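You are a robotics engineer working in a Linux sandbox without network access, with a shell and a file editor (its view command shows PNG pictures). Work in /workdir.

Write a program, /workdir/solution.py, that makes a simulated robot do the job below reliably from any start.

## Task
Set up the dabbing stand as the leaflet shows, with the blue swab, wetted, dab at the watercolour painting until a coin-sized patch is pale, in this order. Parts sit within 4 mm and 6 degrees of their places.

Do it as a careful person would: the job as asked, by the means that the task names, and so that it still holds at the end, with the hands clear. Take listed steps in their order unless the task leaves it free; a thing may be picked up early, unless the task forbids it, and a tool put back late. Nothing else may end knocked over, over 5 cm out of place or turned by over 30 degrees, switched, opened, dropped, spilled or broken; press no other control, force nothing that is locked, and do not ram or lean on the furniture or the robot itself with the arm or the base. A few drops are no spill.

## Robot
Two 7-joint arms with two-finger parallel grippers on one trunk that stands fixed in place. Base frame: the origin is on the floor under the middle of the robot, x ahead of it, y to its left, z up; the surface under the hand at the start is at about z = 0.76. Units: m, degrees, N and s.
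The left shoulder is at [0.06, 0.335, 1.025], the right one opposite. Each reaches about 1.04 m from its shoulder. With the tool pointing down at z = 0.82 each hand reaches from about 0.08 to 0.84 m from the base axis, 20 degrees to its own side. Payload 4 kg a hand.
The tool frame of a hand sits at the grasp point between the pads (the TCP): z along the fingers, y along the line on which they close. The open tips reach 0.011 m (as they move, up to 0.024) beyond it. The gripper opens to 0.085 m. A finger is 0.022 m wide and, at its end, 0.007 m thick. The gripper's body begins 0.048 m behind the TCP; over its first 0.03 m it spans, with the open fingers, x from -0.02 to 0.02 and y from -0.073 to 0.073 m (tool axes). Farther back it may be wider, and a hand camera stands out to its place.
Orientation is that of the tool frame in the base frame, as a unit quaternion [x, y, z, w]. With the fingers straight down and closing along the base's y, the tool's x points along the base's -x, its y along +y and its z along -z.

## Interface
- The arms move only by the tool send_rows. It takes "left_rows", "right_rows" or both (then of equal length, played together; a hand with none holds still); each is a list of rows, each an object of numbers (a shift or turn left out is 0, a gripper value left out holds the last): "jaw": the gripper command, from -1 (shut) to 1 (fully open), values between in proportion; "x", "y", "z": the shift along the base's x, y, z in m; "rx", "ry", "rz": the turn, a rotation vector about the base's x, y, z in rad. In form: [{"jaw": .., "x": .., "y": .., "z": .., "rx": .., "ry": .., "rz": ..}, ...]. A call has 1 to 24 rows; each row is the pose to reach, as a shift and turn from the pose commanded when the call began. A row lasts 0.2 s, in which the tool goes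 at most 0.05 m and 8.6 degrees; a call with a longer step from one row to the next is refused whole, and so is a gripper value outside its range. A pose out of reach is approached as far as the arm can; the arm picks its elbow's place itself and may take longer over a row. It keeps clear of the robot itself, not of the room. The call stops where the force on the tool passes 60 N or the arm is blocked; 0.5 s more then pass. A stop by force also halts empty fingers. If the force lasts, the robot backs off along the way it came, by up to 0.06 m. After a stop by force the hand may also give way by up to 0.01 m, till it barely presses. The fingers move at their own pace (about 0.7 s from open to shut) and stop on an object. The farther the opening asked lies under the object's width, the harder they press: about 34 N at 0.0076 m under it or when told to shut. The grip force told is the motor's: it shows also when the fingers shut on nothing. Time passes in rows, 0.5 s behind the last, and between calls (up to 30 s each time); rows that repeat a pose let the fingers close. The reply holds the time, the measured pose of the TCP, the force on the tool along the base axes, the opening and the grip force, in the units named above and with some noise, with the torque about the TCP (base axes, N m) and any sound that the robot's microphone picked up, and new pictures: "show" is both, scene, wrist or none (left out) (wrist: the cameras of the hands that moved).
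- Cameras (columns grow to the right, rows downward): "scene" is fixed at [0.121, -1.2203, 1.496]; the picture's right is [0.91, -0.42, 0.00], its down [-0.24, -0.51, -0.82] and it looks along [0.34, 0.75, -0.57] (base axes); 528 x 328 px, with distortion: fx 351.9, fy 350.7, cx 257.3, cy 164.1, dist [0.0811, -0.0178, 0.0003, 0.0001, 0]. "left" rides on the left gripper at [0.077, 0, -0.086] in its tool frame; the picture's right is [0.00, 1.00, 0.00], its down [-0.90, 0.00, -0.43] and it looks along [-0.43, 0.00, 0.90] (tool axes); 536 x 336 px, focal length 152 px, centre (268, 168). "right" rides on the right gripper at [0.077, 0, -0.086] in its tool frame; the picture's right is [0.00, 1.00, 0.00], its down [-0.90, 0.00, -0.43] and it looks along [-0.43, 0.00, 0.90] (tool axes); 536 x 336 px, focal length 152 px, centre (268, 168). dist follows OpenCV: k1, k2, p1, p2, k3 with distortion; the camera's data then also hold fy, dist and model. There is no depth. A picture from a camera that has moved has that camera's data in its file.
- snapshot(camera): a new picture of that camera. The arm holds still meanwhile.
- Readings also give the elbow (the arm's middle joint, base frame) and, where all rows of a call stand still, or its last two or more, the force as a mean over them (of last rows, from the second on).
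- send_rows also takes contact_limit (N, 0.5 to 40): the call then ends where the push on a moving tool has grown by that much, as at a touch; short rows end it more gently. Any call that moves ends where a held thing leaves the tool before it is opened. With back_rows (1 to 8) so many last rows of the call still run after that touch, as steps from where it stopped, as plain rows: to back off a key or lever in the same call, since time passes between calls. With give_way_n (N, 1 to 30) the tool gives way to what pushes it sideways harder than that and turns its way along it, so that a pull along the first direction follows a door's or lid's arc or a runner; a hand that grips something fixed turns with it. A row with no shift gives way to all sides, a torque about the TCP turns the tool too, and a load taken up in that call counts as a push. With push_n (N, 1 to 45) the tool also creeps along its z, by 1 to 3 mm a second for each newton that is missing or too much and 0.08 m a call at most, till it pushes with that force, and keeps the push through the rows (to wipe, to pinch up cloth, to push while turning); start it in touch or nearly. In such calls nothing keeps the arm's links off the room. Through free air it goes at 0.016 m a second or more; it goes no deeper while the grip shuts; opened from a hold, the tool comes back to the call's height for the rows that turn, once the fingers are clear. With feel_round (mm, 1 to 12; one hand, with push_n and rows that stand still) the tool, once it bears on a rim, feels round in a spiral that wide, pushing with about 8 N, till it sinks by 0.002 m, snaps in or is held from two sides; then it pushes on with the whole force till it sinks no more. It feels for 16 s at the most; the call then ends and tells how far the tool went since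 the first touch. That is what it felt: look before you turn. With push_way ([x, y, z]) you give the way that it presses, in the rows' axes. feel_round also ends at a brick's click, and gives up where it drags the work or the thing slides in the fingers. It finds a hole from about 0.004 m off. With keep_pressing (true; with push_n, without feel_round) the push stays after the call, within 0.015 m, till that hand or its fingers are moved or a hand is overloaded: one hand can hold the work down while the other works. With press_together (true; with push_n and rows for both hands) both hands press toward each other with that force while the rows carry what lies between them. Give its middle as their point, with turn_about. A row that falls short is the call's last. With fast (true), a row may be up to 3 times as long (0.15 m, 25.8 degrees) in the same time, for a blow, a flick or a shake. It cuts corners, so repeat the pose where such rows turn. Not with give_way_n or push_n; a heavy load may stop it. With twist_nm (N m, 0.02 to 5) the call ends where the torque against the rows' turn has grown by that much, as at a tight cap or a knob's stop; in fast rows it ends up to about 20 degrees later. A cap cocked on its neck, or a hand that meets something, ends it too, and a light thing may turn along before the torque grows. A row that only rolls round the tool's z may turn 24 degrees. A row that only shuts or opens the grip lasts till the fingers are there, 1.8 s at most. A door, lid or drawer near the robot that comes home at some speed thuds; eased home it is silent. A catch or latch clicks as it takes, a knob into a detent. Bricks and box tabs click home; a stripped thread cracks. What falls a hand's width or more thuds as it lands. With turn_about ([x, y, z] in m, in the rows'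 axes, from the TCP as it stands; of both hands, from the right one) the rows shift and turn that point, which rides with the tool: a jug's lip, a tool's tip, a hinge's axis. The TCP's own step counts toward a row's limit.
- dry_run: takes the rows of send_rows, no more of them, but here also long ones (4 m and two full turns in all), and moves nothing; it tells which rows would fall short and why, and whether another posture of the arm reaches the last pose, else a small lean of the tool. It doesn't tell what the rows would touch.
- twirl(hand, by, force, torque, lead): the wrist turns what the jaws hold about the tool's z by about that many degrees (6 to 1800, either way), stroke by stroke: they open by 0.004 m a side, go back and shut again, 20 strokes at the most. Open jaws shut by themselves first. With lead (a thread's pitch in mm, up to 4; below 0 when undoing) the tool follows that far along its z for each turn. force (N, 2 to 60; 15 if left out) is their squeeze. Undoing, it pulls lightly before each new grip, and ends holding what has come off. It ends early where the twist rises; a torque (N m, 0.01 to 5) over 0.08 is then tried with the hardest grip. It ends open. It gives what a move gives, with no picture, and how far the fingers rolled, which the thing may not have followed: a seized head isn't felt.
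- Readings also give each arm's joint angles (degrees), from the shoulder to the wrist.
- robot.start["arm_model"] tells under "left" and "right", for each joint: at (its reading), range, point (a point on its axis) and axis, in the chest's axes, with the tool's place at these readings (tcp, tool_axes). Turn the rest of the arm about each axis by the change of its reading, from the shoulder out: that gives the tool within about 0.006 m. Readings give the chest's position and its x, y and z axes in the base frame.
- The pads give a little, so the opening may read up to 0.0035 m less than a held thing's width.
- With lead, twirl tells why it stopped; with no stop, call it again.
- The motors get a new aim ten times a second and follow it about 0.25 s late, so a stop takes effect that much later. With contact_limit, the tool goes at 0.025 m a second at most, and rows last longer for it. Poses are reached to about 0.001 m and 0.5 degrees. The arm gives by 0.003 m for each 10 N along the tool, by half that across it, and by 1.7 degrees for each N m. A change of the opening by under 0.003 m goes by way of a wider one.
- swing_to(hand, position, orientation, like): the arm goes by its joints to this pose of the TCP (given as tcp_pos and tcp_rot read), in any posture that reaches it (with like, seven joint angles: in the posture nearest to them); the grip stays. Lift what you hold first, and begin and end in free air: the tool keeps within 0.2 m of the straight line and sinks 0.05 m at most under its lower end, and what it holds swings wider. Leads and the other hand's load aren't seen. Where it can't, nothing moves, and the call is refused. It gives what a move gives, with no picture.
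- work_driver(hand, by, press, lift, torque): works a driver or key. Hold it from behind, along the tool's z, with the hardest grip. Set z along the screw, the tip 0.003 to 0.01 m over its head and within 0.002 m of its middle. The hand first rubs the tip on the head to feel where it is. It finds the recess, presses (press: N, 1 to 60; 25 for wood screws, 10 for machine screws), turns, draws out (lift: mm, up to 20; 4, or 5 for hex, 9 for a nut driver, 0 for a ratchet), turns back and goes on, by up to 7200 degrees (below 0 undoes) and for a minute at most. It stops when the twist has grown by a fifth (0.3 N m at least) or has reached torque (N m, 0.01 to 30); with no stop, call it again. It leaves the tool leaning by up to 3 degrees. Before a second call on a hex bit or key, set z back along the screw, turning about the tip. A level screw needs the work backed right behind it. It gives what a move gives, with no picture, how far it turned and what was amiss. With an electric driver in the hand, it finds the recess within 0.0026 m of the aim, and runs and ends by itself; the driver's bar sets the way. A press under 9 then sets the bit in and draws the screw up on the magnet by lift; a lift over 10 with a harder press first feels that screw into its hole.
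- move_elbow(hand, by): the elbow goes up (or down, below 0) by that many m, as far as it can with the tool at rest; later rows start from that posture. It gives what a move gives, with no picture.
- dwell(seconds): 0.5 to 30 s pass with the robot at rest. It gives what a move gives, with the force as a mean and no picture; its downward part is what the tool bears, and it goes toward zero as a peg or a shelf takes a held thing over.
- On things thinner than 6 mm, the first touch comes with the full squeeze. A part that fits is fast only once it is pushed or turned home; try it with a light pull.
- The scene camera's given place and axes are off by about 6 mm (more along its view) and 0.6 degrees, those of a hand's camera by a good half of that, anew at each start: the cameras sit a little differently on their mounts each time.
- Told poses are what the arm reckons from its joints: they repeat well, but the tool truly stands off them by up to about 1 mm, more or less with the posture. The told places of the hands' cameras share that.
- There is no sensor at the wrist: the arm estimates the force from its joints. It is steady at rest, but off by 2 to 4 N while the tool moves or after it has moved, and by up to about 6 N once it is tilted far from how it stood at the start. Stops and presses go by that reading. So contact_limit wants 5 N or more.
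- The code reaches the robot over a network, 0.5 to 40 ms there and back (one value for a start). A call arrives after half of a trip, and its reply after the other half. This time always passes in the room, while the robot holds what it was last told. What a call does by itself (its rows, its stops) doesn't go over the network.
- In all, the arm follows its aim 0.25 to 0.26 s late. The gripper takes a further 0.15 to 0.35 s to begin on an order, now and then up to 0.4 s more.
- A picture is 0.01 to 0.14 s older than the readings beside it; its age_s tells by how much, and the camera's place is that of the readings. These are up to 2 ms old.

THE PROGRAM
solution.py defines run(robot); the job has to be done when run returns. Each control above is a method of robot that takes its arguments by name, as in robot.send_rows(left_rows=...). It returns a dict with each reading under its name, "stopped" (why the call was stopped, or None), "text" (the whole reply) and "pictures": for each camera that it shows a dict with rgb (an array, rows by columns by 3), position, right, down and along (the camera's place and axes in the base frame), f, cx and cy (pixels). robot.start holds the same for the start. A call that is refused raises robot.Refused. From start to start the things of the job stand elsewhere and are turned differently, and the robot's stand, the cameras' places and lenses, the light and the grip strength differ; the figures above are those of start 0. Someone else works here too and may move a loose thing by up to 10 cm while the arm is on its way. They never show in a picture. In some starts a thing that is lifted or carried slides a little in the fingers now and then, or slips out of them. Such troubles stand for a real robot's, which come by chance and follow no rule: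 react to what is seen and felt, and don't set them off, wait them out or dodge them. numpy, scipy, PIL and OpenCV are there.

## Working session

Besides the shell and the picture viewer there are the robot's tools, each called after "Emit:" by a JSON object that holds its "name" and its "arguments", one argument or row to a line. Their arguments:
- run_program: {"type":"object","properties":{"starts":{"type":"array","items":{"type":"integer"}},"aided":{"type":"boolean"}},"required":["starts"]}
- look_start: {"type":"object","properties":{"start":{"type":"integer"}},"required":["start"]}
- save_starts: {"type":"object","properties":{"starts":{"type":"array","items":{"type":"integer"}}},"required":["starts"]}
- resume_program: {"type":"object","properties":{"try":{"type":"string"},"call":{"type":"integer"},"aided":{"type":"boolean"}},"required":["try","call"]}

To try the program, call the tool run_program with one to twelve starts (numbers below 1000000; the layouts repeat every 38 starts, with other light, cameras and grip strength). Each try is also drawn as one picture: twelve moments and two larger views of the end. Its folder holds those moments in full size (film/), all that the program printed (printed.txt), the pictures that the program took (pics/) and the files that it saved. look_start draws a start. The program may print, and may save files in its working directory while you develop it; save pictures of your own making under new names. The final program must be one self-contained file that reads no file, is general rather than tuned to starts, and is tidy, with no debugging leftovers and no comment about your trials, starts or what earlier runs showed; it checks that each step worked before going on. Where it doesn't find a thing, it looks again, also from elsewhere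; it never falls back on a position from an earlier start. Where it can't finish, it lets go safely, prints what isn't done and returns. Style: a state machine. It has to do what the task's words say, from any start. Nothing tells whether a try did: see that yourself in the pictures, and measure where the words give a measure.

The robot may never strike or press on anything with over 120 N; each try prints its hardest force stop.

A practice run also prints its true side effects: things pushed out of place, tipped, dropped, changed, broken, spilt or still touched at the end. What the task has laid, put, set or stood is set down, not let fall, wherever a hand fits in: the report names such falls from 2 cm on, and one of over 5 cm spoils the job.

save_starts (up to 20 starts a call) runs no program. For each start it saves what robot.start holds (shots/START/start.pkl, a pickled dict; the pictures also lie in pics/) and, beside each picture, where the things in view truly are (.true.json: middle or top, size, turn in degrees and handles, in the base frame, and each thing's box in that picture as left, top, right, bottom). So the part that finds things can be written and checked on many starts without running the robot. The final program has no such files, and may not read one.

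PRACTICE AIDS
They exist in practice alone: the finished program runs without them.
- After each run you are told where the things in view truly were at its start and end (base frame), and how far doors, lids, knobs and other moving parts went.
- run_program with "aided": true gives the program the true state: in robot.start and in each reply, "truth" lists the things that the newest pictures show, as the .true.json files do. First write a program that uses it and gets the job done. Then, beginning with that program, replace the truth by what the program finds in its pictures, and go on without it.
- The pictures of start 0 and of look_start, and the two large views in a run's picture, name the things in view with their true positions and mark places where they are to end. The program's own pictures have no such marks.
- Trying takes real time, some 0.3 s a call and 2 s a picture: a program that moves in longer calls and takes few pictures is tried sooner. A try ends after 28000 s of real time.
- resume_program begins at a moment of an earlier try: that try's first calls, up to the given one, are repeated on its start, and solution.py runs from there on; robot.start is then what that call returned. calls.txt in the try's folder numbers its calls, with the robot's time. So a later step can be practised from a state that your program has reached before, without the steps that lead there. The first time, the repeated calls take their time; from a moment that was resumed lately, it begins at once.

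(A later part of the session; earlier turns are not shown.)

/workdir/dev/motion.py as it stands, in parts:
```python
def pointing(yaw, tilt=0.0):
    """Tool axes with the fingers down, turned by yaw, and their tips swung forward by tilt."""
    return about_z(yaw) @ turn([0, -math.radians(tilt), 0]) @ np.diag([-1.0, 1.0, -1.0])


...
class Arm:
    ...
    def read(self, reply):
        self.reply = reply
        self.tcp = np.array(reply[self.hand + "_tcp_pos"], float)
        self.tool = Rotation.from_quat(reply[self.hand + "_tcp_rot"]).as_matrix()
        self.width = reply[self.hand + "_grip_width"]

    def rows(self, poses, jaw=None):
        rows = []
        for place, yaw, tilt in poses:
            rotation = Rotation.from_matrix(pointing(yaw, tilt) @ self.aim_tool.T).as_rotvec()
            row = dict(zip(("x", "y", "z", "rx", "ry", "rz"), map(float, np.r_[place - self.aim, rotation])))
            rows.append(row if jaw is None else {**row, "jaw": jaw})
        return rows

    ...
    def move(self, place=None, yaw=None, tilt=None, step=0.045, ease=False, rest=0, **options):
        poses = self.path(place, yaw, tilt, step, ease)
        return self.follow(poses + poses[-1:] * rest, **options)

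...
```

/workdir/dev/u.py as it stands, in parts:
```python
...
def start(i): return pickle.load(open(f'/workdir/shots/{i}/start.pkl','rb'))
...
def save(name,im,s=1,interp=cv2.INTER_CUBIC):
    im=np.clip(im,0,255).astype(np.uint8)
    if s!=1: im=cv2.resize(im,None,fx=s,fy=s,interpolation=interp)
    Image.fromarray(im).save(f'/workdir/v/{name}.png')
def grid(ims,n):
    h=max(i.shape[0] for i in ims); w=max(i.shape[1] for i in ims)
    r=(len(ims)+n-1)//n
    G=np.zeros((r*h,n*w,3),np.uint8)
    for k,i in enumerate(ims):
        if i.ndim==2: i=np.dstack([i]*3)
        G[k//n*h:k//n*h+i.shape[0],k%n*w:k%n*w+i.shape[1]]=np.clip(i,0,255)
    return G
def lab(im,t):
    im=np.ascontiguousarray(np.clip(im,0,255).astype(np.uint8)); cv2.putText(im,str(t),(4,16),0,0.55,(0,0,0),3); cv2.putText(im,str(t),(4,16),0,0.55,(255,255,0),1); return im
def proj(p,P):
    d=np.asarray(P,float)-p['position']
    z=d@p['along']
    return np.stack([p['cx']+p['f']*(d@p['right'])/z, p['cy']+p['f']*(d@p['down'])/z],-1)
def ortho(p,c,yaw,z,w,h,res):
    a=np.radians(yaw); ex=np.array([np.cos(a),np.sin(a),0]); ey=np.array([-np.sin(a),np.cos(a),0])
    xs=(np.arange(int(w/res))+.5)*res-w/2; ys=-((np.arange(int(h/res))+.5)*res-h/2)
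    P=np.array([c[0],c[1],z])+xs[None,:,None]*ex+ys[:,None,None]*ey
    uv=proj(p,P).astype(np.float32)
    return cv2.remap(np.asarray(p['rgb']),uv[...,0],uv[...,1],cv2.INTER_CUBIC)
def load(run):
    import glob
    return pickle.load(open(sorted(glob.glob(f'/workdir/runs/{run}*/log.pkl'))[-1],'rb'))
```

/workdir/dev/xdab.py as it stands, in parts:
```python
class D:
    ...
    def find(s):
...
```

View /workdir/runs/014_start1/film.png

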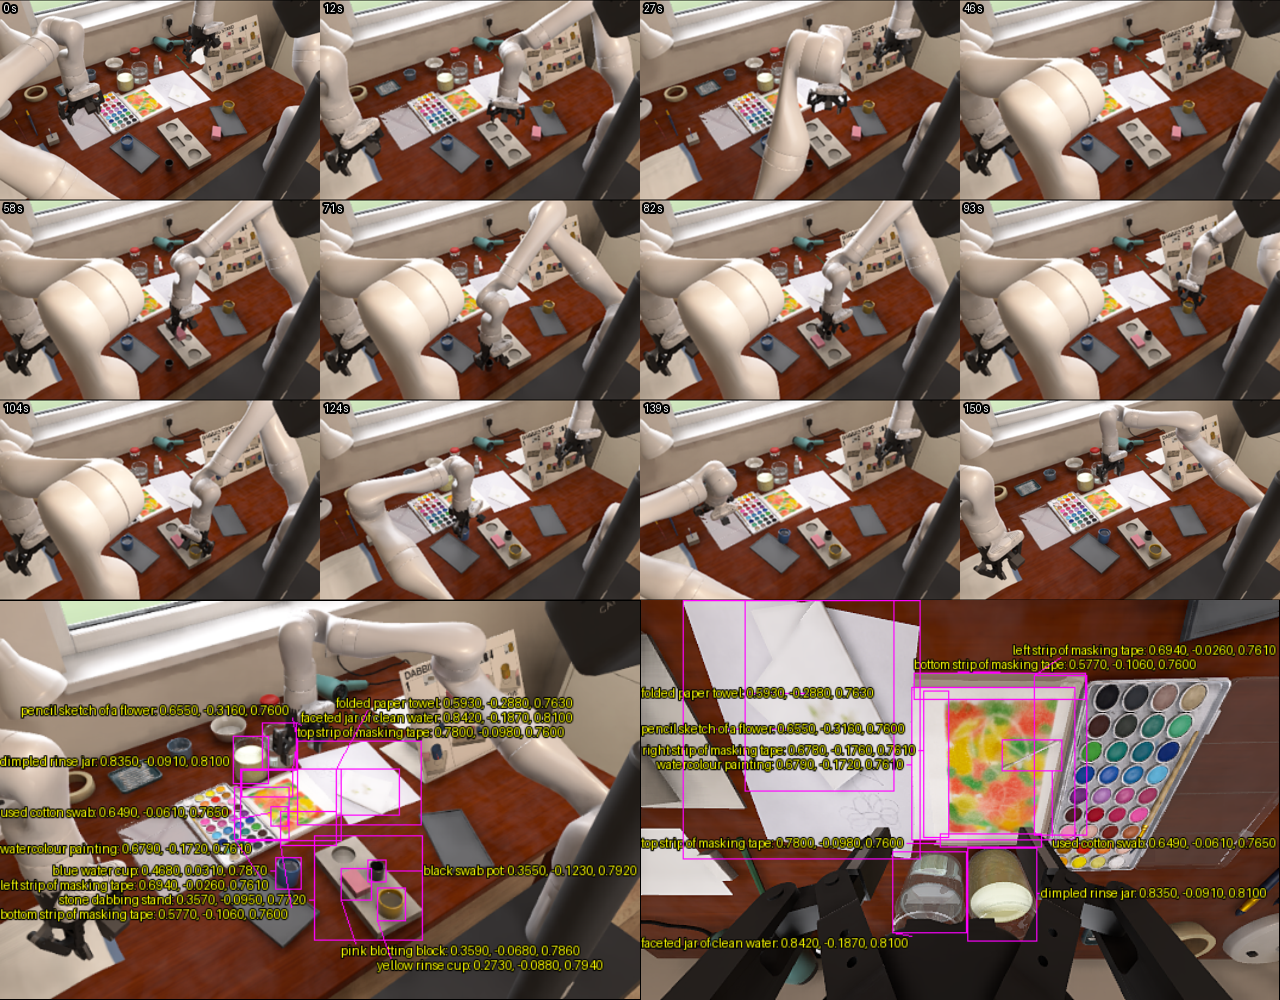

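```bash
cd /workdir/dev; sed -i "s#runs/{run}\*/log.pkl#runs/{run}{\"\" if \"_\" in run else \"*\"}/log.pkl#" u.py; python3 - <<'E'
from u import *
for run,h in(('014_start1','left'),('014_start1','right'),('014_start14','right')):
    print(run,h)
    for t,o in load(run):
        if h in o['pictures'] and h+'_tcp_pos' in o and t[2:] not in('open','shut','in','free','near','hover','lift','after'): print('%-9s'%t,o[h+'_tcp_pos'],np.round(o[h+'_joint angles']).astype(int).tolist(),np.round(o[h+'_elbow'],2).tolist())
for i in list(range(0,38,2)):
    s=start(i); print(i,*[(np.round(s[h+'_tcp_pos'],2).tolist(),np.round(s[h+'_joint angles']).astype(int).tolist()) for h in('left','right')],s['chest position'])
print(start(0)['arm_model']['left'])
E
```

```text
014_start1 left
          [0.4818, 0.2515, 1.027] [141, -47, 86, 90, 47, 93, 125] [0.3, 0.51, 1.32]
survey    [0.3997, 0.2205, 1.0597] [137, -39, 77, 98, 38, 92, 118] [0.26, 0.5, 1.35]
cal       [0.3569, -0.0957, 0.9604] [61, 32, 10, 79, -6, 70, 170] [0.17, 0.14, 1.38]
cal       [0.3574, -0.0942, 0.8745] [54, 38, -2, 86, 1, 57, 165] [0.22, 0.13, 1.36]
cal       [0.3183, -0.0626, 0.9005] [81, 20, 21, 125, 22, 10, 137] [0.09, 0.19, 1.42]
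cal       [0.3573, -0.0952, 0.8999] [68, 37, 22, 84, -15, 62, 108] [0.16, 0.1, 1.36]
cal       [0.3565, -0.0951, 0.8745] [79, 42, 42, 87, -30, 62, 45] [0.12, 0.05, 1.33]
W high    [0.511, 0.1301, 0.93] [171, -40, 128, 88, 33, 68, 101] [0.32, 0.36, 1.35]
W over    [0.4641, 0.0345, 0.8744] [175, -65, 95, 92, 65, 84, 65] [0.44, 0.35, 1.21]
far       [0.6007, 0.2503, 0.9752] [154, -64, 86, 72, 66, 101, 130] [0.4, 0.49, 1.22]
far       [0.6203, 0.2506, 0.9556] [141, -61, 84, 111, 95, 75, 101] [0.35, 0.55, 1.23]
swab far  [0.6207, 0.3505, 0.8615] [129, -72, 92, 119, 109, 68, 103] [0.32, 0.63, 1.16]
swab near [0.6519, 0.3512, 0.8158] [132, -78, 96, 114, 116, 67, 103] [0.34, 0.63, 1.12]
014_start1 right
          [0.483, -0.2496, 1.08] [-30, 30, -69, 80, 28, 89, 144] [0.23, -0.44, 1.39]
survey    [0.3994, -0.2202, 1.0601] [-38, 20, -75, 95, 20, 80, 140] [0.17, -0.42, 1.42]
cal       [0.3567, -0.0943, 0.9595] [-9, 31, -70, 104, 32, 67, 133] [0.27, -0.37, 1.39]
cal       [0.3564, -0.0946, 0.8747] [-3, 38, -61, 112, 41, 55, 125] [0.31, -0.35, 1.36]
cal       [0.3115, -0.1153, 0.9004] [10, 9, -48, 145, 85, 23, 68] [0.12, -0.33, 1.44]
cal       [0.3574, -0.095, 0.9002] [3, 29, -49, 110, 27, 53, 68] [0.26, -0.33, 1.4]
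cal       [0.3565, -0.0943, 0.8748] [18, 26, -27, 113, 16, 45, 5] [0.23, -0.28, 1.41]
B high    [0.3349, -0.2766, 0.9298] [-48, 17, -70, 123, 20, 53, 99] [0.13, -0.42, 1.43]
B over    [0.3596, -0.0682, 0.8682] [2, 40, -60, 110, 42, 56, 94] [0.33, -0.33, 1.35]
P high    [0.331, 0.0287, 0.9298] [16, 40, -61, 94, 37, 69, 94] [0.32, -0.26, 1.35]
P over    [0.3545, -0.123, 0.8747] [-8, 36, -63, 116, 41, 54, 103] [0.3, -0.37, 1.37]
Y high    [0.3969, -0.4401, 0.9301] [-60, 24, -56, 112, 24, 57, 98] [0.14, -0.48, 1.41]
Y over    [0.2722, -0.0872, 0.8735] [11, 25, -49, 123, 28, 44, 27] [0.23, -0.3, 1.41]
paint far [0.6194, -0.1499, 0.9995] [-6, 58, -76, 54, 56, 99, 134] [0.41, -0.38, 1.26]
paint far [0.679, -0.1502, 0.9] [-3, 68, -72, 47, 62, 93, 138] [0.45, -0.36, 1.19]
014_start14 right
          [0.4813, -0.2518, 1.0591] [-33, 34, -76, 83, 33, 88, 138] [0.25, -0.46, 1.38]
survey    [0.4003, -0.22, 1.0596] [-40, 26, -83, 95, 26, 82, 133] [0.19, -0.45, 1.41]
cal       [0.389, -0.09, 0.9598] [-9, 38, -73, 99, 38, 72, 129] [0.31, -0.38, 1.36]
cal       [0.389, -0.0901, 0.8752] [-5, 44, -65, 107, 46, 61, 122] [0.34, -0.36, 1.33]
cal       [0.3427, -0.1087, 0.9] [6, 14, -51, 141, 84, 27, 72] [0.16, -0.33, 1.43]
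cal       [0.3899, -0.0901, 0.9005] [2, 32, -49, 105, 29, 56, 68] [0.28, -0.33, 1.38]
cal       [0.3895, -0.09, 0.8755] [17, 28, -27, 108, 17, 48, 5] [0.25, -0.28, 1.4]
B high    [0.2774, -0.2231, 0.9302] [-89, -6, -106, 129, -7, 50, 88] [0.04, -0.28, 1.44]
B over    [0.4157, -0.0888, 0.8682] [-114, -39, -126, 103, -37, 58, 96] [0.15, -0.08, 1.35]
P high    [0.2963, -0.1133, 0.93] [-104, -14, -134, 118, -13, 52, 142] [0.07, -0.22, 1.43]
P over    [0.3604, -0.0919, 0.8746] [-116, -28, -140, 112, -24, 48, 154] [0.13, -0.14, 1.4]
Y high    [0.367, -0.5625, 0.9303] [-175, -31, -115, 106, -31, 63, 162] [0.28, -0.3, 1.38]
Y over    [0.3844, -0.0053, 0.8735] [-98, -49, -111, 97, -49, 70, 90] [0.09, -0.01, 1.3]
paint far [0.6212, -0.1315, 0.9977] [-152, -44, -152, 53, -18, 87, 170] [0.31, -0.18, 1.33]
paint far [0.6818, -0.1321, 0.8977] [-156, -56, -155, 46, -21, 81, 171] [0.37, -0.17, 1.26]
0 ([0.44, 0.13, 1.06], [0, 20, -39, 83, 13, 81, 140]) ([0.5, -0.22, 1.02], [-22, 32, -60, 84, 28, 80, 140]) [-0.0001, -0.0001, 1.0246]
2 ([0.5, 0.22, 1.02], [-9, 24, -35, 84, 14, 76, 153]) ([0.48, -0.26, 1.02], [-33, 33, -70, 89, 31, 80, 140]) [0.0, -0.0001, 1.0248]
4 ([0.52, 0.33, 1.0], [-38, 37, -67, 85, 34, 80, 149]) ([0.45, -0.11, 1.1], [13, 20, -26, 74, 9, 88, 142]) [0.0002, 0.0001, 1.0248]
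6 ([0.44, 0.12, 1.1], [8, 20, -31, 75, 10, 87, 143]) ([0.45, -0.31, 1.05], [-47, 36, -88, 91, 36, 88, 138]) [-0.0001, -0.0, 1.0247]
8 ([0.5, 0.21, 1.05], [-14, 27, -46, 80, 19, 82, 148]) ([0.47, -0.28, 1.02], [-41, 39, -84, 91, 38, 85, 135]) [-0.0, 0.0001, 1.0249]
10 ([0.43, 0.15, 1.07], [6, 16, -26, 86, 7, 80, 148]) ([0.44, -0.14, 1.06], [0, 20, -39, 84, 13, 80, 141]) [-0.0001, 0.0, 1.0248]
12 ([0.43, 0.16, 1.07], [-1, 16, -34, 85, 9, 81, 146]) ([0.43, -0.16, 1.07], [-6, 18, -42, 84, 12, 82, 143]) [0.0001, 0.0002, 1.0247]
14 ([0.42, 0.2, 1.09], [-32, 27, -81, 86, 26, 90, 132]) ([0.48, -0.25, 1.06], [-33, 34, -76, 83, 33, 88, 138]) [0.0, 0.0, 1.0248]
16 ([0.5, 0.21, 1.02], [-8, 26, -36, 83, 16, 76, 151]) ([0.4, -0.22, 1.09], [-37, 20, -75, 90, 19, 85, 142]) [-0.0001, -0.0, 1.0247]
18 ([0.49, 0.23, 1.05], [-13, 23, -39, 82, 15, 80, 154]) ([0.51, -0.18, 1.01], [-9, 31, -46, 80, 22, 78, 143]) [-0.0001, 0.0001, 1.0248]
20 ([0.48, 0.25, 1.05], [-8, 19, -27, 85, 9, 78, 161]) ([0.44, -0.13, 1.09], [7, 19, -31, 78, 10, 85, 143]) [-0.0, -0.0, 1.0248]
22 ([0.46, 0.29, 1.07], [-40, 24, -68, 86, 23, 84, 152]) ([0.45, -0.11, 1.1], [13, 20, -25, 74, 8, 88, 143]) [0.0001, 0.0001, 1.0248]
24 ([0.44, 0.13, 1.09], [10, 18, -26, 78, 8, 85, 145]) ([0.47, -0.27, 1.09], [-38, 34, -82, 81, 34, 93, 139]) [-0.0, 0.0002, 1.0249]
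26 ([0.49, 0.45, 1.06], [16, 22, 47, 83, -16, 82, -149]) ([0.45, -0.08, 1.06], [20, 23, -20, 77, 8, 81, 141]) [0.0001, -0.0001, 1.0246]
28 ([0.47, 0.26, 1.05], [-9, 17, -24, 86, 7, 78, 164]) ([0.42, -0.19, 1.07], [-21, 19, -58, 89, 16, 81, 142]) [-0.0001, 0.0, 1.0249]
30 ([0.45, 0.07, 1.05], [17, 25, -26, 75, 11, 82, 137]) ([0.56, -0.38, 1.01], [24, 33, 51, 79, -26, 80, -153]) [-0.0001, -0.0001, 1.0249]
32 ([0.48, 0.25, 1.05], [141, -46, 84, 87, 46, 96, 126]) ([0.42, -0.18, 1.11], [-14, 16, -50, 82, 12, 88, 145]) [0.0001, 0.0, 1.0249]
34 ([0.49, 0.23, 1.05], [-9, 22, -33, 82, 12, 79, 156]) ([0.49, -0.24, 1.06], [-27, 32, -68, 80, 29, 87, 141]) [-0.0001, -0.0001, 1.0249]
36 ([0.43, 0.16, 1.11], [-1, 16, -34, 80, 9, 87, 147]) ([0.46, -0.29, 1.02], [-43, 40, -86, 93, 40, 85, 134]) [-0.0002, 0.0, 1.0246]
{'at': [0.07, 20.55, -39.28, 82.65, 12.99, 81.38, 140.53], 'range': [[-175.0, 175.0], [-126.0, 126.0], [-175.0, 175.0], [2.0, 145.0], [-175.0, 175.0], [-117.0, 117.0], [-175.0, 175.0]], 'point': [[0.06, 0.33, -0.1284], [0.06, 0.3354, 0.0], [0.1339, 0.3417, 0.197], [0.2039, 0.3366, 0.3954], [0.3592, 0.2006, 0.3656], [0.4399, 0.1339, 0.3498], [0.4398, 0.1337, 0.1823]], 'axis': [[0.0, 0.0, -1.0], [0.0013, 1.0, 0.0], [0.351, -0.0004, 0.9364], [0.5938, 0.7733, -0.2222], [0.763, -0.6289, -0.1497], [0.636, 0.7717, 0.0], [0.0003, -0.0002, -1.0]], 'slides': [False, False, False, False, False, False, False], 'tcp': [0.4398, 0.1337, 0.0403], 'tool_axes': [[-1.0, 0.0004, -0.0002], [0.0004, 1.0, -0.0002], [0.0003, -0.0002, -1.0]]}
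```

```bash
cd /workdir/dev; python3 - <<'E'
from u import *
ims=[]
for s in (1,8,14,26):
    L=load(f'014_start{s}')
    for h in ('right',):
        o=[o for t,o in L if t=='survey' and h in o['pictures']][0]
        im=ortho(o['pictures'][h],(0.5,-0.3),-90,0.76,1.4,0.8,0.002).copy()
        for x in np.arange(0.1,0.91,0.1):
            v=int((0.9-x)/0.002); cv2.line(im,(0,v),(700,v),(0,255,255),1); cv2.putText(im,'%.1f'%x,(2,v-2),0,.4,(255,255,0),1)
        for y in np.arange(-1.0,0.41,0.1):
            u_=int((0.4-y)/0.002); cv2.line(im,(u_,0),(u_,400),(0,255,255),1); cv2.putText(im,'%.1f'%y,(u_+2,395),0,.4,(255,255,0),1)
        ims.append(lab(im,s))
save('a',grid(ims,2))
E
```

```text
(no output)
```

View /workdir/v/a.png

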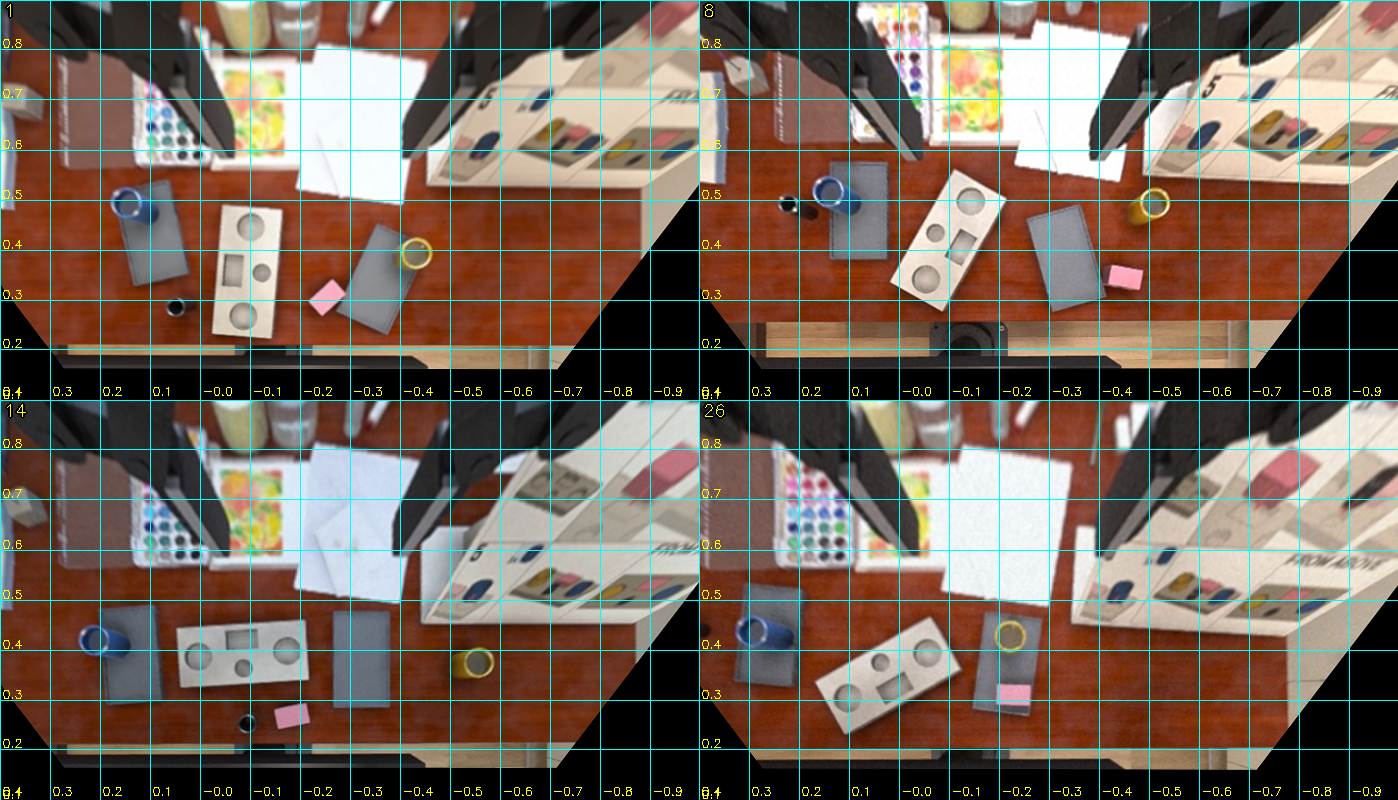

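```bash
cd /workdir/dev; cat > a2.py <<'E'
def run(robot):
    A={h:Arm(robot,h) for h in('right','left')}
    q=lambda a:np.round(a.reply[a.hand+'_joint angles']).astype(int).tolist()
    for a in A.values():
        home=np.array([.40,.22*a.side,1.04]); print(a.hand,q(a))
        a.move(home); print(' at home',q(a),np.round((a.tcp-home)*1e3),a.reply['clock'],a.reply['text'][:a.reply['text'].find('clock')][:200])
        try:
            a.read(robot.swing_to(hand=a.hand,position=home.tolist(),orientation=Rotation.from_matrix(pointing(0)).as_quat().tolist(),like=[-35,32,-85,97,32,83,130]))
            print(' swung',q(a),np.round((a.tcp-home)*1e3,1),a.reply['clock'],a.reply['text'][:a.reply['text'].find('clock')][:200])
        except robot.Refused as e: print(' refused',e)
        a.aim,a.aim_tool=home,pointing(0)
        for poses in ([(np.array([.26,.15*a.side,.93]),a.side*30,0),(np.array([.26,.15*a.side,.81]),a.side*30,0),(np.array([.5,-.2*a.side,.81]),a.side*30,0)],[(np.array([.5,-.4*a.side,.81]),a.side*30,0)]):
            o=robot.dry_run(**{a.hand+'_rows':a.rows(poses)}); print(' dry',list(o),o['text'][:300])
        a.move(np.array([.33,.58*a.side,1.0]),a.side*70); print(' park',q(a),np.round((a.tcp-a.aim)*1e3,1),a.reply['clock'])
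E
cat vis.py motion.py a2.py > ../solution.py
```

```text
(no output)
```

Emit:
{"name": "run_program", "arguments": {
  "starts": [1,26,30],
  "aided": true
}}

```text
start 1: the program ran to its end; ended at 19 s after 10 calls; force stops 0; side effects: none; picture: runs/015_start1/film.png
truly, at the start (base frame, m): stone dabbing stand middle [0.357, -0.095, 0.772], turned -5.0 degrees; pink blotting block middle [0.308, -0.247, 0.774], turned -47.0 degrees; yellow rinse cup middle [0.387, -0.401, 0.788], turned -97.0 degrees; blue water cup middle [0.476, 0.11, 0.788], turned -77.0 degrees; black swab pot middle [0.291, 0.029, 0.78], turned 70.0 degrees; blue swab middle [0.692, 0.352, 0.803], turned -96.0 degrees; watercolour painting middle [0.679, -0.172, 0.761], its own corners [[0.577, -0.024, 0.76], [0.577, -0.32, 0.76], [0.78, -0.32, 0.76], [0.78, -0.024, 0.76]], 100% lying open; blue cup board middle [0.435, 0.101, 0.765], turned -77.0 degrees; folded paper towel middle [0.593, -0.288, 0.763], its own corners [[0.517, -0.341, 0.761], [0.588, -0.383, 0.761], [0.586, -0.382, 0.761], [0.516, -0.34, 0.761]], 35% lying open; paint box lid middle [0.7, 0.211, 0.763], turned to 180.0 degrees (shut 0.0, open 180.0); stone swab holder middle [0.692, 0.352, 0.772], turned -96.0 degrees; yellow cup board middle [0.344, -0.356, 0.765], turned -115.0 degrees; bottom strip of masking tape middle [0.577, -0.106, 0.76], its own corners [[0.565, -0.016, 0.76], [0.565, -0.196, 0.76], [0.589, -0.195, 0.761], [0.588, -0.016, 0.76]], 100% lying open; pencil sketch of a flower middle [0.655, -0.316, 0.76], its own corners [[0.528, -0.186, 0.76], [0.495, -0.398, 0.76], [0.78, -0.447, 0.76], [0.819, -0.229, 0.76]], 100% lying open; round brush no. 6 middle [0.711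, 0.12, 0.77], turned -1.0 degrees; painting rag middle [0.597, 0.508, 0.761], its own corners [[0.479, 0.627, 0.761], [0.486, 0.389, 0.761], [0.707, 0.394, 0.761], [0.7, 0.631, 0.761]], 100% lying open
truly, at the end (base frame, m): stone dabbing stand middle [0.357, -0.095, 0.772], turned -5.0 degrees; pink blotting block middle [0.308, -0.247, 0.774], turned -47.0 degrees; yellow rinse cup middle [0.387, -0.401, 0.788], turned -97.0 degrees; blue water cup middle [0.476, 0.11, 0.788], turned -77.0 degrees; black swab pot middle [0.291, 0.029, 0.78], turned 70.0 degrees; blue swab middle [0.692, 0.352, 0.803], turned -96.0 degrees; watercolour painting middle [0.679, -0.172, 0.761], its own corners [[0.577, -0.024, 0.76], [0.577, -0.32, 0.76], [0.78, -0.32, 0.76], [0.78, -0.024, 0.76]], 100% lying open; yellow cup board middle [0.344, -0.356, 0.765], turned -115.0 degrees; dabbing stand leaflet middle [0.625, -0.66, 0.893], turned -91.0 degrees; painting rag middle [0.597, 0.508, 0.761], its own corners [[0.479, 0.627, 0.761], [0.486, 0.389, 0.761], [0.707, 0.394, 0.761], [0.7, 0.631, 0.761]], 100% lying open
truly, parts that move: paint box lid turns from 0 (shut) to 180 (open) degrees: 180 at the start, 180 to 180 on the way, 180 at the end
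right [-30, 30, -69, 80, 28, 89, 144]
 at home [-37, 21, -74, 98, 21, 77, 138] [-1. -0. -0.] 1.1 
 swung [-39, 30, -86, 98, 30, 81, 128] [ 0.2  0.  -0.1] 2.4 
 dry ['stopped', 'text', 'right hand would fall short', 'truth', 'pictures'] right hand would fall short: row 3 (row 3: the arm would meet the other arm; short by 0.066 m and 0.0 degrees; no clear posture reaches the last pose from here; it does with the tool turned by [14.0, 4.0, 0.0] degrees about the base axes)
 dry ['stopped', 'text', 'right hand would fall short', 'truth', 'pictures'] right hand would fall short: row 1 (row 1: the arm would meet the other arm; short by 0.275 m and 13.0 degrees; no clear posture reaches the last pose from here)
 park [-96, 32, -81, 101, 33, 76, 117] [0.7 0.8 0.1] 5.8
left [141, -47, 86, 90, 47, 93, 125]
 at home [137, -40, 78, 101, 40, 89, 116] [-0.  1. -0.] 6.7 
 swung [-39, 30, -86, 98, 30, 82, 129] [ 0.2 -0.1 -0.5] 15.2 
 dry ['stopped', 'text', 'every row is in reach', 'truth', 'pictures'] every row is in reach
 dry ['stopped', 'text', 'left hand would fall short', 'truth', 'pictures'] left hand would fall short: row 1 (row 1: joint 4 at its end (1 is at the shoulder); short by 0.152 m and 6.0 degrees; no clear posture reaches the last pose from here)
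 park [-96, 32, -80, 101, 32, 76, 118] [ 0.5 -0.4  0.4] 18.5

start 26: the program ran to its end; ended at 29 s after 10 calls; force stops 0; side effects: none; picture: runs/015_start26/film.png
truly, at the start (base frame, m): stone dabbing stand middle [0.355, 0.006, 0.772], turned 120.0 degrees; pink blotting block middle [0.319, -0.229, 0.78], turned 88.0 degrees; yellow rinse cup middle [0.42, -0.223, 0.788], turned -98.0 degrees; blue water cup middle [0.43, 0.224, 0.788], turned -155.0 degrees; black swab pot middle [0.447, 0.387, 0.78], turned -55.0 degrees; blue swab middle [0.696, 0.437, 0.803], turned -88.0 degrees; watercolour painting middle [0.679, -0.072, 0.761], its own corners [[0.577, 0.076, 0.76], [0.577, -0.22, 0.76], [0.78, -0.22, 0.76], [0.78, 0.076, 0.76]], 100% lying open; bottom strip of masking tape middle [0.577, -0.006, 0.76], its own corners [[0.565, 0.084, 0.76], [0.565, -0.096, 0.76], [0.589, -0.095, 0.761], [0.588, 0.084, 0.76]], 100% lying open; yellow cup board middle [0.379, -0.217, 0.765], turned -98.0 degrees; folded paper towel middle [0.593, -0.188, 0.763], its own corners [[0.517, -0.241, 0.761], [0.588, -0.283, 0.761], [0.586, -0.282, 0.761], [0.516, -0.24, 0.761]], 35% lying open; stone swab holder middle [0.696, 0.437, 0.772], turned -88.0 degrees; painting rag middle [0.597, 0.608, 0.761], its own corners [[0.479, 0.727, 0.761], [0.486, 0.489, 0.761], [0.707, 0.494, 0.761], [0.7, 0.731, 0.761]], 100% lying open; blue cup board middle [0.435, 0.246, 0.765], turned -96.0 degrees; used cotton swab middle [0.649, 0.039, 0.765], turned -62.0 degrees; right strip of masking tape middle [0.678, -0.076, 0.761], its own corners [[0.578, -0.066, 0.76], [0.578, -0.089, 0.761], [0.778, -0.087, 0.761], [0.779, -0.064, 0.76]], 100%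 lying open; pencil sketch of a flower middle [0.655, -0.216, 0.76], its own corners [[0.528, -0.086, 0.76], [0.495, -0.298, 0.76], [0.78, -0.347, 0.76], [0.819, -0.129, 0.76]], 100% lying open
truly, at the end (base frame, m): stone dabbing stand middle [0.355, 0.006, 0.772], turned 120.0 degrees; pink blotting block middle [0.319, -0.229, 0.78], turned 88.0 degrees; yellow rinse cup middle [0.42, -0.223, 0.788], turned -98.0 degrees; blue water cup middle [0.43, 0.224, 0.788], turned -155.0 degrees; black swab pot middle [0.447, 0.387, 0.78], turned -55.0 degrees; watercolour painting middle [0.679, -0.072, 0.761], its own corners [[0.577, 0.076, 0.76], [0.577, -0.22, 0.76], [0.78, -0.22, 0.76], [0.78, 0.076, 0.76]], 100% lying open; dabbing stand leaflet middle [0.543, -0.56, 0.893], turned -94.0 degrees; painting rag middle [0.597, 0.608, 0.761], its own corners [[0.479, 0.727, 0.761], [0.486, 0.489, 0.761], [0.707, 0.494, 0.761], [0.7, 0.731, 0.761]], 100% lying open; blue cup board middle [0.435, 0.246, 0.765], turned -96.0 degrees; yellow cup board middle [0.379, -0.217, 0.765], turned -98.0 degrees
truly, parts that move: paint box lid turns from 0 (shut) to 180 (open) degrees: 180 at the start, 180 to 180 on the way, 180 at the end
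right [20, 23, -20, 77, 8, 81, 141]
 at home [2, 8, -18, 99, 3, 73, 159] [-1. -0.  0.] 1.5 
 swung [-39, 30, -86, 98, 30, 82, 129] [-0.2  0.1  0. ] 5.3 
 dry ['stopped', 'text', 'every row is in reach', 'truth', 'pictures'] every row is in reach
 dry ['stopped', 'text', 'right hand would fall short', 'truth', 'pictures'] right hand would fall short: row 1 (row 1: joint 4 at its end (1 is at the shoulder); short by 0.152 m and 6.0 degrees; no clear posture reaches the last pose from here)
 park [-96, 32, -81, 102, 32, 75, 118] [0.6 0.2 0.3] 8.7
left [16, 22, 47, 83, -16, 82, -149]
 at home [80, 18, 80, 101, -18, 76, -175] [ 0.  0. -0.] 10.7 
 swung [-39, 30, -87, 98, 31, 82, 128] [ 0.2 -0.3  0. ] 26.6 
 dry ['stopped', 'text', 'every row is in reach', 'truth', 'pictures'] every row is in reach
 dry ['stopped', 'text', 'left hand would fall short', 'truth', 'pictures'] left hand would fall short: row 1 (row 1: joint 4 at its end (1 is at the shoulder); short by 0.152 m and 6.0 degrees; no clear posture reaches the last pose from here)
 park [-96, 32, -81, 101, 33, 76, 118] [-0.8  0.3 -0.4] 29.2

start 30: the program ran to its end; ended at 28 s after 10 calls; force stops 0; side effects: none; picture: runs/015_start30/film.png
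truly, at the start (base frame, m): stone dabbing stand middle [0.44, -0.159, 0.772], turned -105.0 degrees; pink blotting block middle [0.445, -0.397, 0.78], turned 11.0 degrees; yellow rinse cup middle [0.314, -0.387, 0.785], turned 67.0 degrees; blue water cup middle [0.51, 0.073, 0.788], turned -142.0 degrees; black swab pot middle [0.308, -0.206, 0.78], turned -125.0 degrees; watercolour painting middle [0.729, -0.222, 0.761], its own corners [[0.627, -0.074, 0.76], [0.627, -0.37, 0.76], [0.83, -0.37, 0.76], [0.83, -0.074, 0.76]], 100% lying open; folded paper towel middle [0.643, -0.338, 0.763], its own corners [[0.567, -0.391, 0.761], [0.638, -0.434, 0.761], [0.636, -0.432, 0.761], [0.566, -0.39, 0.761]], 35% lying open; yellow cup board middle [0.437, -0.398, 0.765], turned -102.0 degrees; pencil sketch of a flower middle [0.705, -0.366, 0.76], its own corners [[0.578, -0.236, 0.76], [0.545, -0.448, 0.76], [0.83, -0.497, 0.76], [0.869, -0.279, 0.76]], 100% lying open; blue cup board middle [0.486, 0.059, 0.765], turned -84.0 degrees; bottom strip of masking tape middle [0.627, -0.156, 0.76], its own corners [[0.615, -0.066, 0.76], [0.615, -0.246, 0.76], [0.639, -0.245, 0.761], [0.638, -0.066, 0.76]], 100% lying open; dabbing stand leaflet middle [0.657, -0.709, 0.893], turned -88.0 degrees; used cotton swab middle [0.699, -0.111, 0.765], turned -62.0 degrees; small water mister middle [0.896, -0.354, 0.81], turned -90.0 degrees; watercolour paint box middle [0.753, 0.009, 0.767], turned -89.0 degrees; faceted jar of clean water middle [0.892, -0.237, 0.81], turned -78.0 degrees
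truly, at the end (base frame, m): stone dabbing stand middle [0.44, -0.159, 0.772], turned -105.0 degrees; pink blotting block middle [0.445, -0.397, 0.78], turned 11.0 degrees; yellow rinse cup middle [0.314, -0.387, 0.785], turned 67.0 degrees; blue water cup middle [0.51, 0.073, 0.788], turned -142.0 degrees; black swab pot middle [0.308, -0.206, 0.78], turned -125.0 degrees; watercolour painting middle [0.729, -0.222, 0.761], its own corners [[0.627, -0.074, 0.76], [0.627, -0.37, 0.76], [0.83, -0.37, 0.76], [0.83, -0.074, 0.76]], 100% lying open; yellow cup board middle [0.437, -0.398, 0.765], turned -102.0 degrees; dabbing stand leaflet middle [0.657, -0.709, 0.893], turned -88.0 degrees; painting rag middle [0.647, 0.458, 0.761], its own corners [[0.528, 0.576, 0.761], [0.536, 0.339, 0.761], [0.757, 0.344, 0.761], [0.75, 0.581, 0.761]], 100% lying open
truly, parts that move: paint box lid turns from 0 (shut) to 180 (open) degrees: 180 at the start, 180 to 180 on the way, 180 at the end
right [24, 33, 51, 79, -26, 80, -153]
 at home [80, 17, 80, 101, -18, 76, -176] [-1.  0.  0.] 1.8 
 swung [-39, 30, -86, 98, 30, 82, 128] [-0.4 -0.2 -0.3] 17.7 
 dry ['stopped', 'text', 'right hand would fall short', 'truth', 'pictures'] right hand would fall short: row 3 (row 3: the arm would meet the other arm; short by 0.221 m and 0.0 degrees; no clear posture reaches the last pose from here; it does with the tool turned by [-8.0, -13.0, 0.0] degrees about the base axes)
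 dry ['stopped', 'text', 'right hand would fall short', 'truth', 'pictures'] right hand would fall short: row 1 (row 1: the arm would meet the other arm; short by 0.439 m and 19.0 degrees; no clear posture reaches the last pose from here)
 park [-96, 32, -81, 101, 33, 76, 117] [-0.3 -0.6 -0.5] 20.3
left [17, 25, -26, 75, 11, 82, 137]
 at home [-4, 9, -25, 99, 4, 73, 158] [-1.  0. -0.] 21.7 
 swung [-39, 30, -86, 98, 30, 82, 128] [ 0.   0.2 -0.3] 25.2 
 dry ['stopped', 'text', 'every row is in reach', 'truth', 'pictures'] every row is in reach
 dry ['stopped', 'text', 'left hand would fall short', 'truth', 'pictures'] left hand would fall short: row 1 (row 1: joint 4 at its end (1 is at the shoulder); short by 0.152 m and 6.0 degrees; no clear posture reaches the last pose from here)
 park [-96, 32, -81, 101, 33, 76, 118] [-0.3  1.1 -0.1] 27.7
```

```bash
cd /workdir/dev
python3 - <<'E'
from u import *
L=load('014_start8'); ims=[]
for s in 'BPYW':
    for k in ('hover','shut','near','after'):
        o=[o for t,o in L if t==s+' '+k][0]; p=list(o['pictures'].values())[0]
        ims.append(lab(np.asarray(p['rgb'])[20:320,68:468],s+' '+k))
save('a',grid(ims,4))
E
```

```text
(no output)
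```

View /workdir/v/a.png

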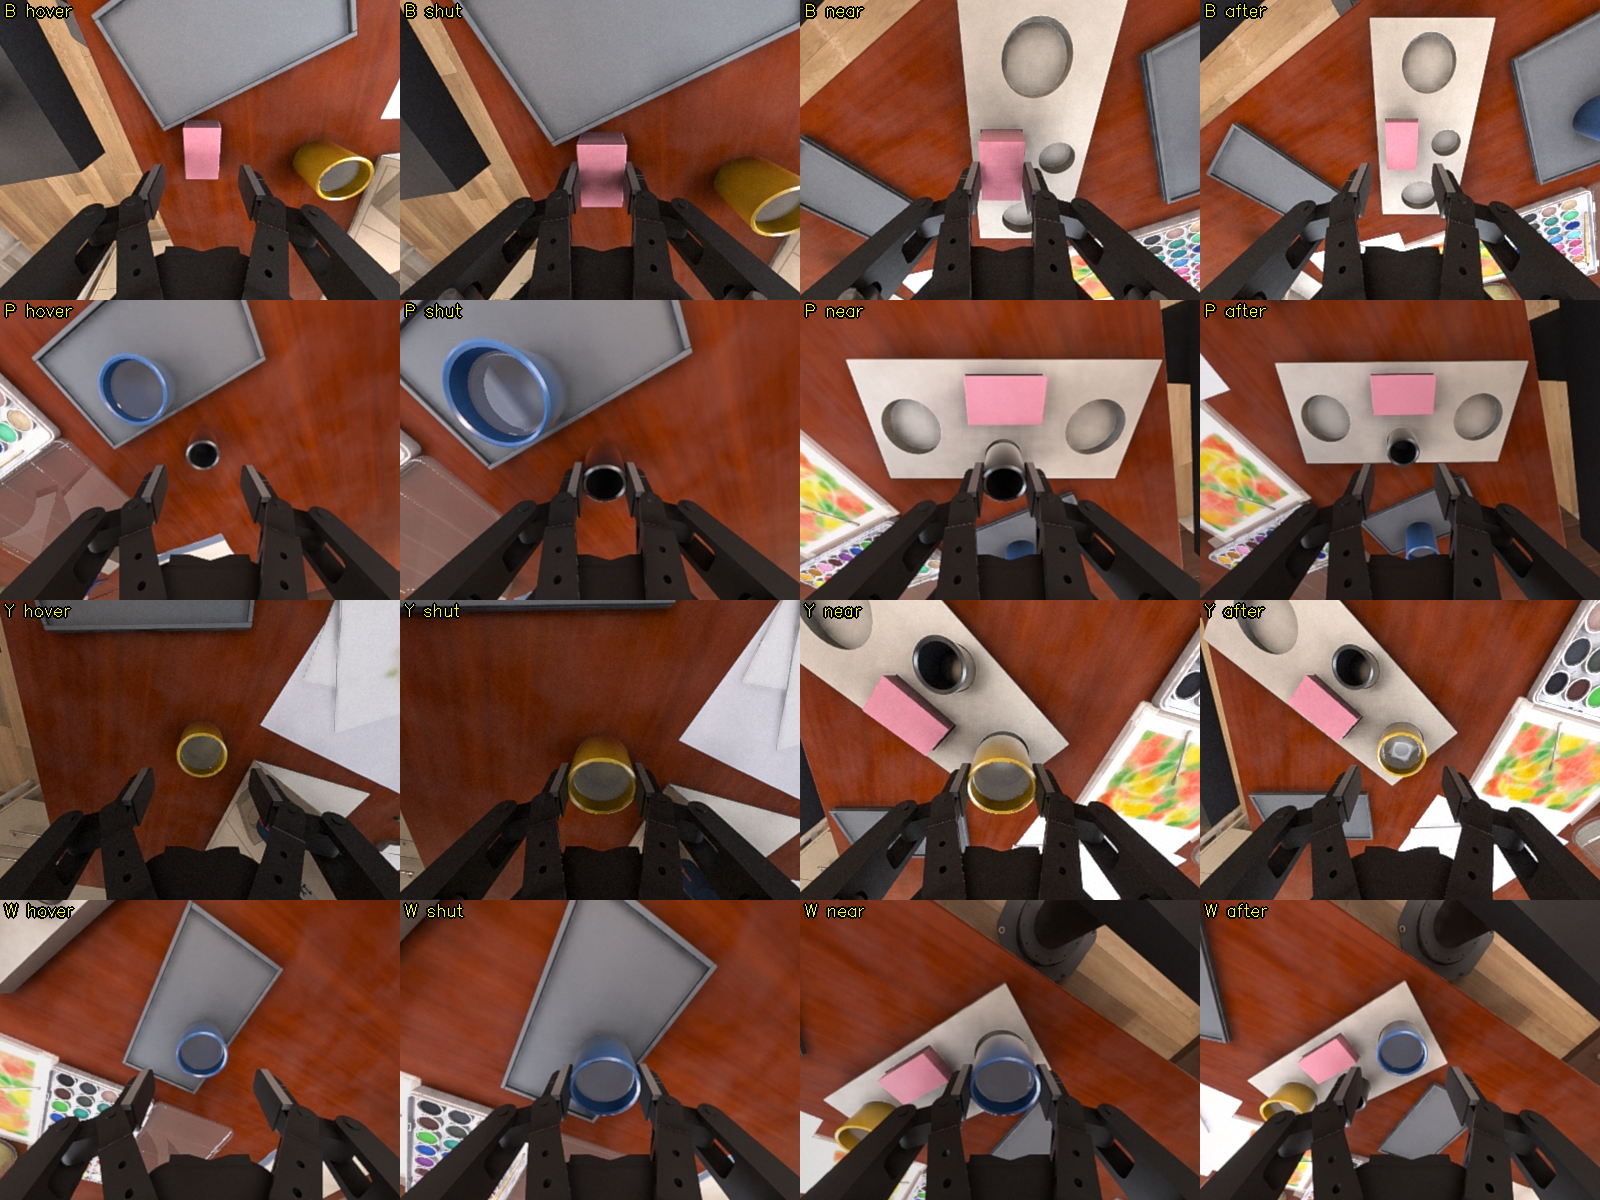

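```bash
cd /workdir/dev; python3 - <<'E'
from u import *
ims=[]
N={'B':'pink blotting block','P':'black swab pot','Y':'yellow rinse cup','W':'blue water cup'}
for st in (1,14):
  L=load(f'014_start{st}')
  for s in 'PYW':
    for k in ('high','hover','shut','near','after'):
        o=[o for t,o in L if t==s+' '+k][0]; p=list(o['pictures'].values())[0]
        t=[t for t in o['truth'] if t['name']==N[s]][0]
        u_,v=proj(p,[*t['centre'][:2],t['foot_top_z'][1]]).round().astype(int); r=48 if s!='P' else 32
        im=cv2.resize(np.asarray(p['rgb'])[v-r:v+r,u_-r:u_+r],(288,288),interpolation=cv2.INTER_CUBIC)
        ims.append(lab(im,f'{st} {s} {k}'))
save('a',grid(ims,5))
E
```

```text
(no output)
```

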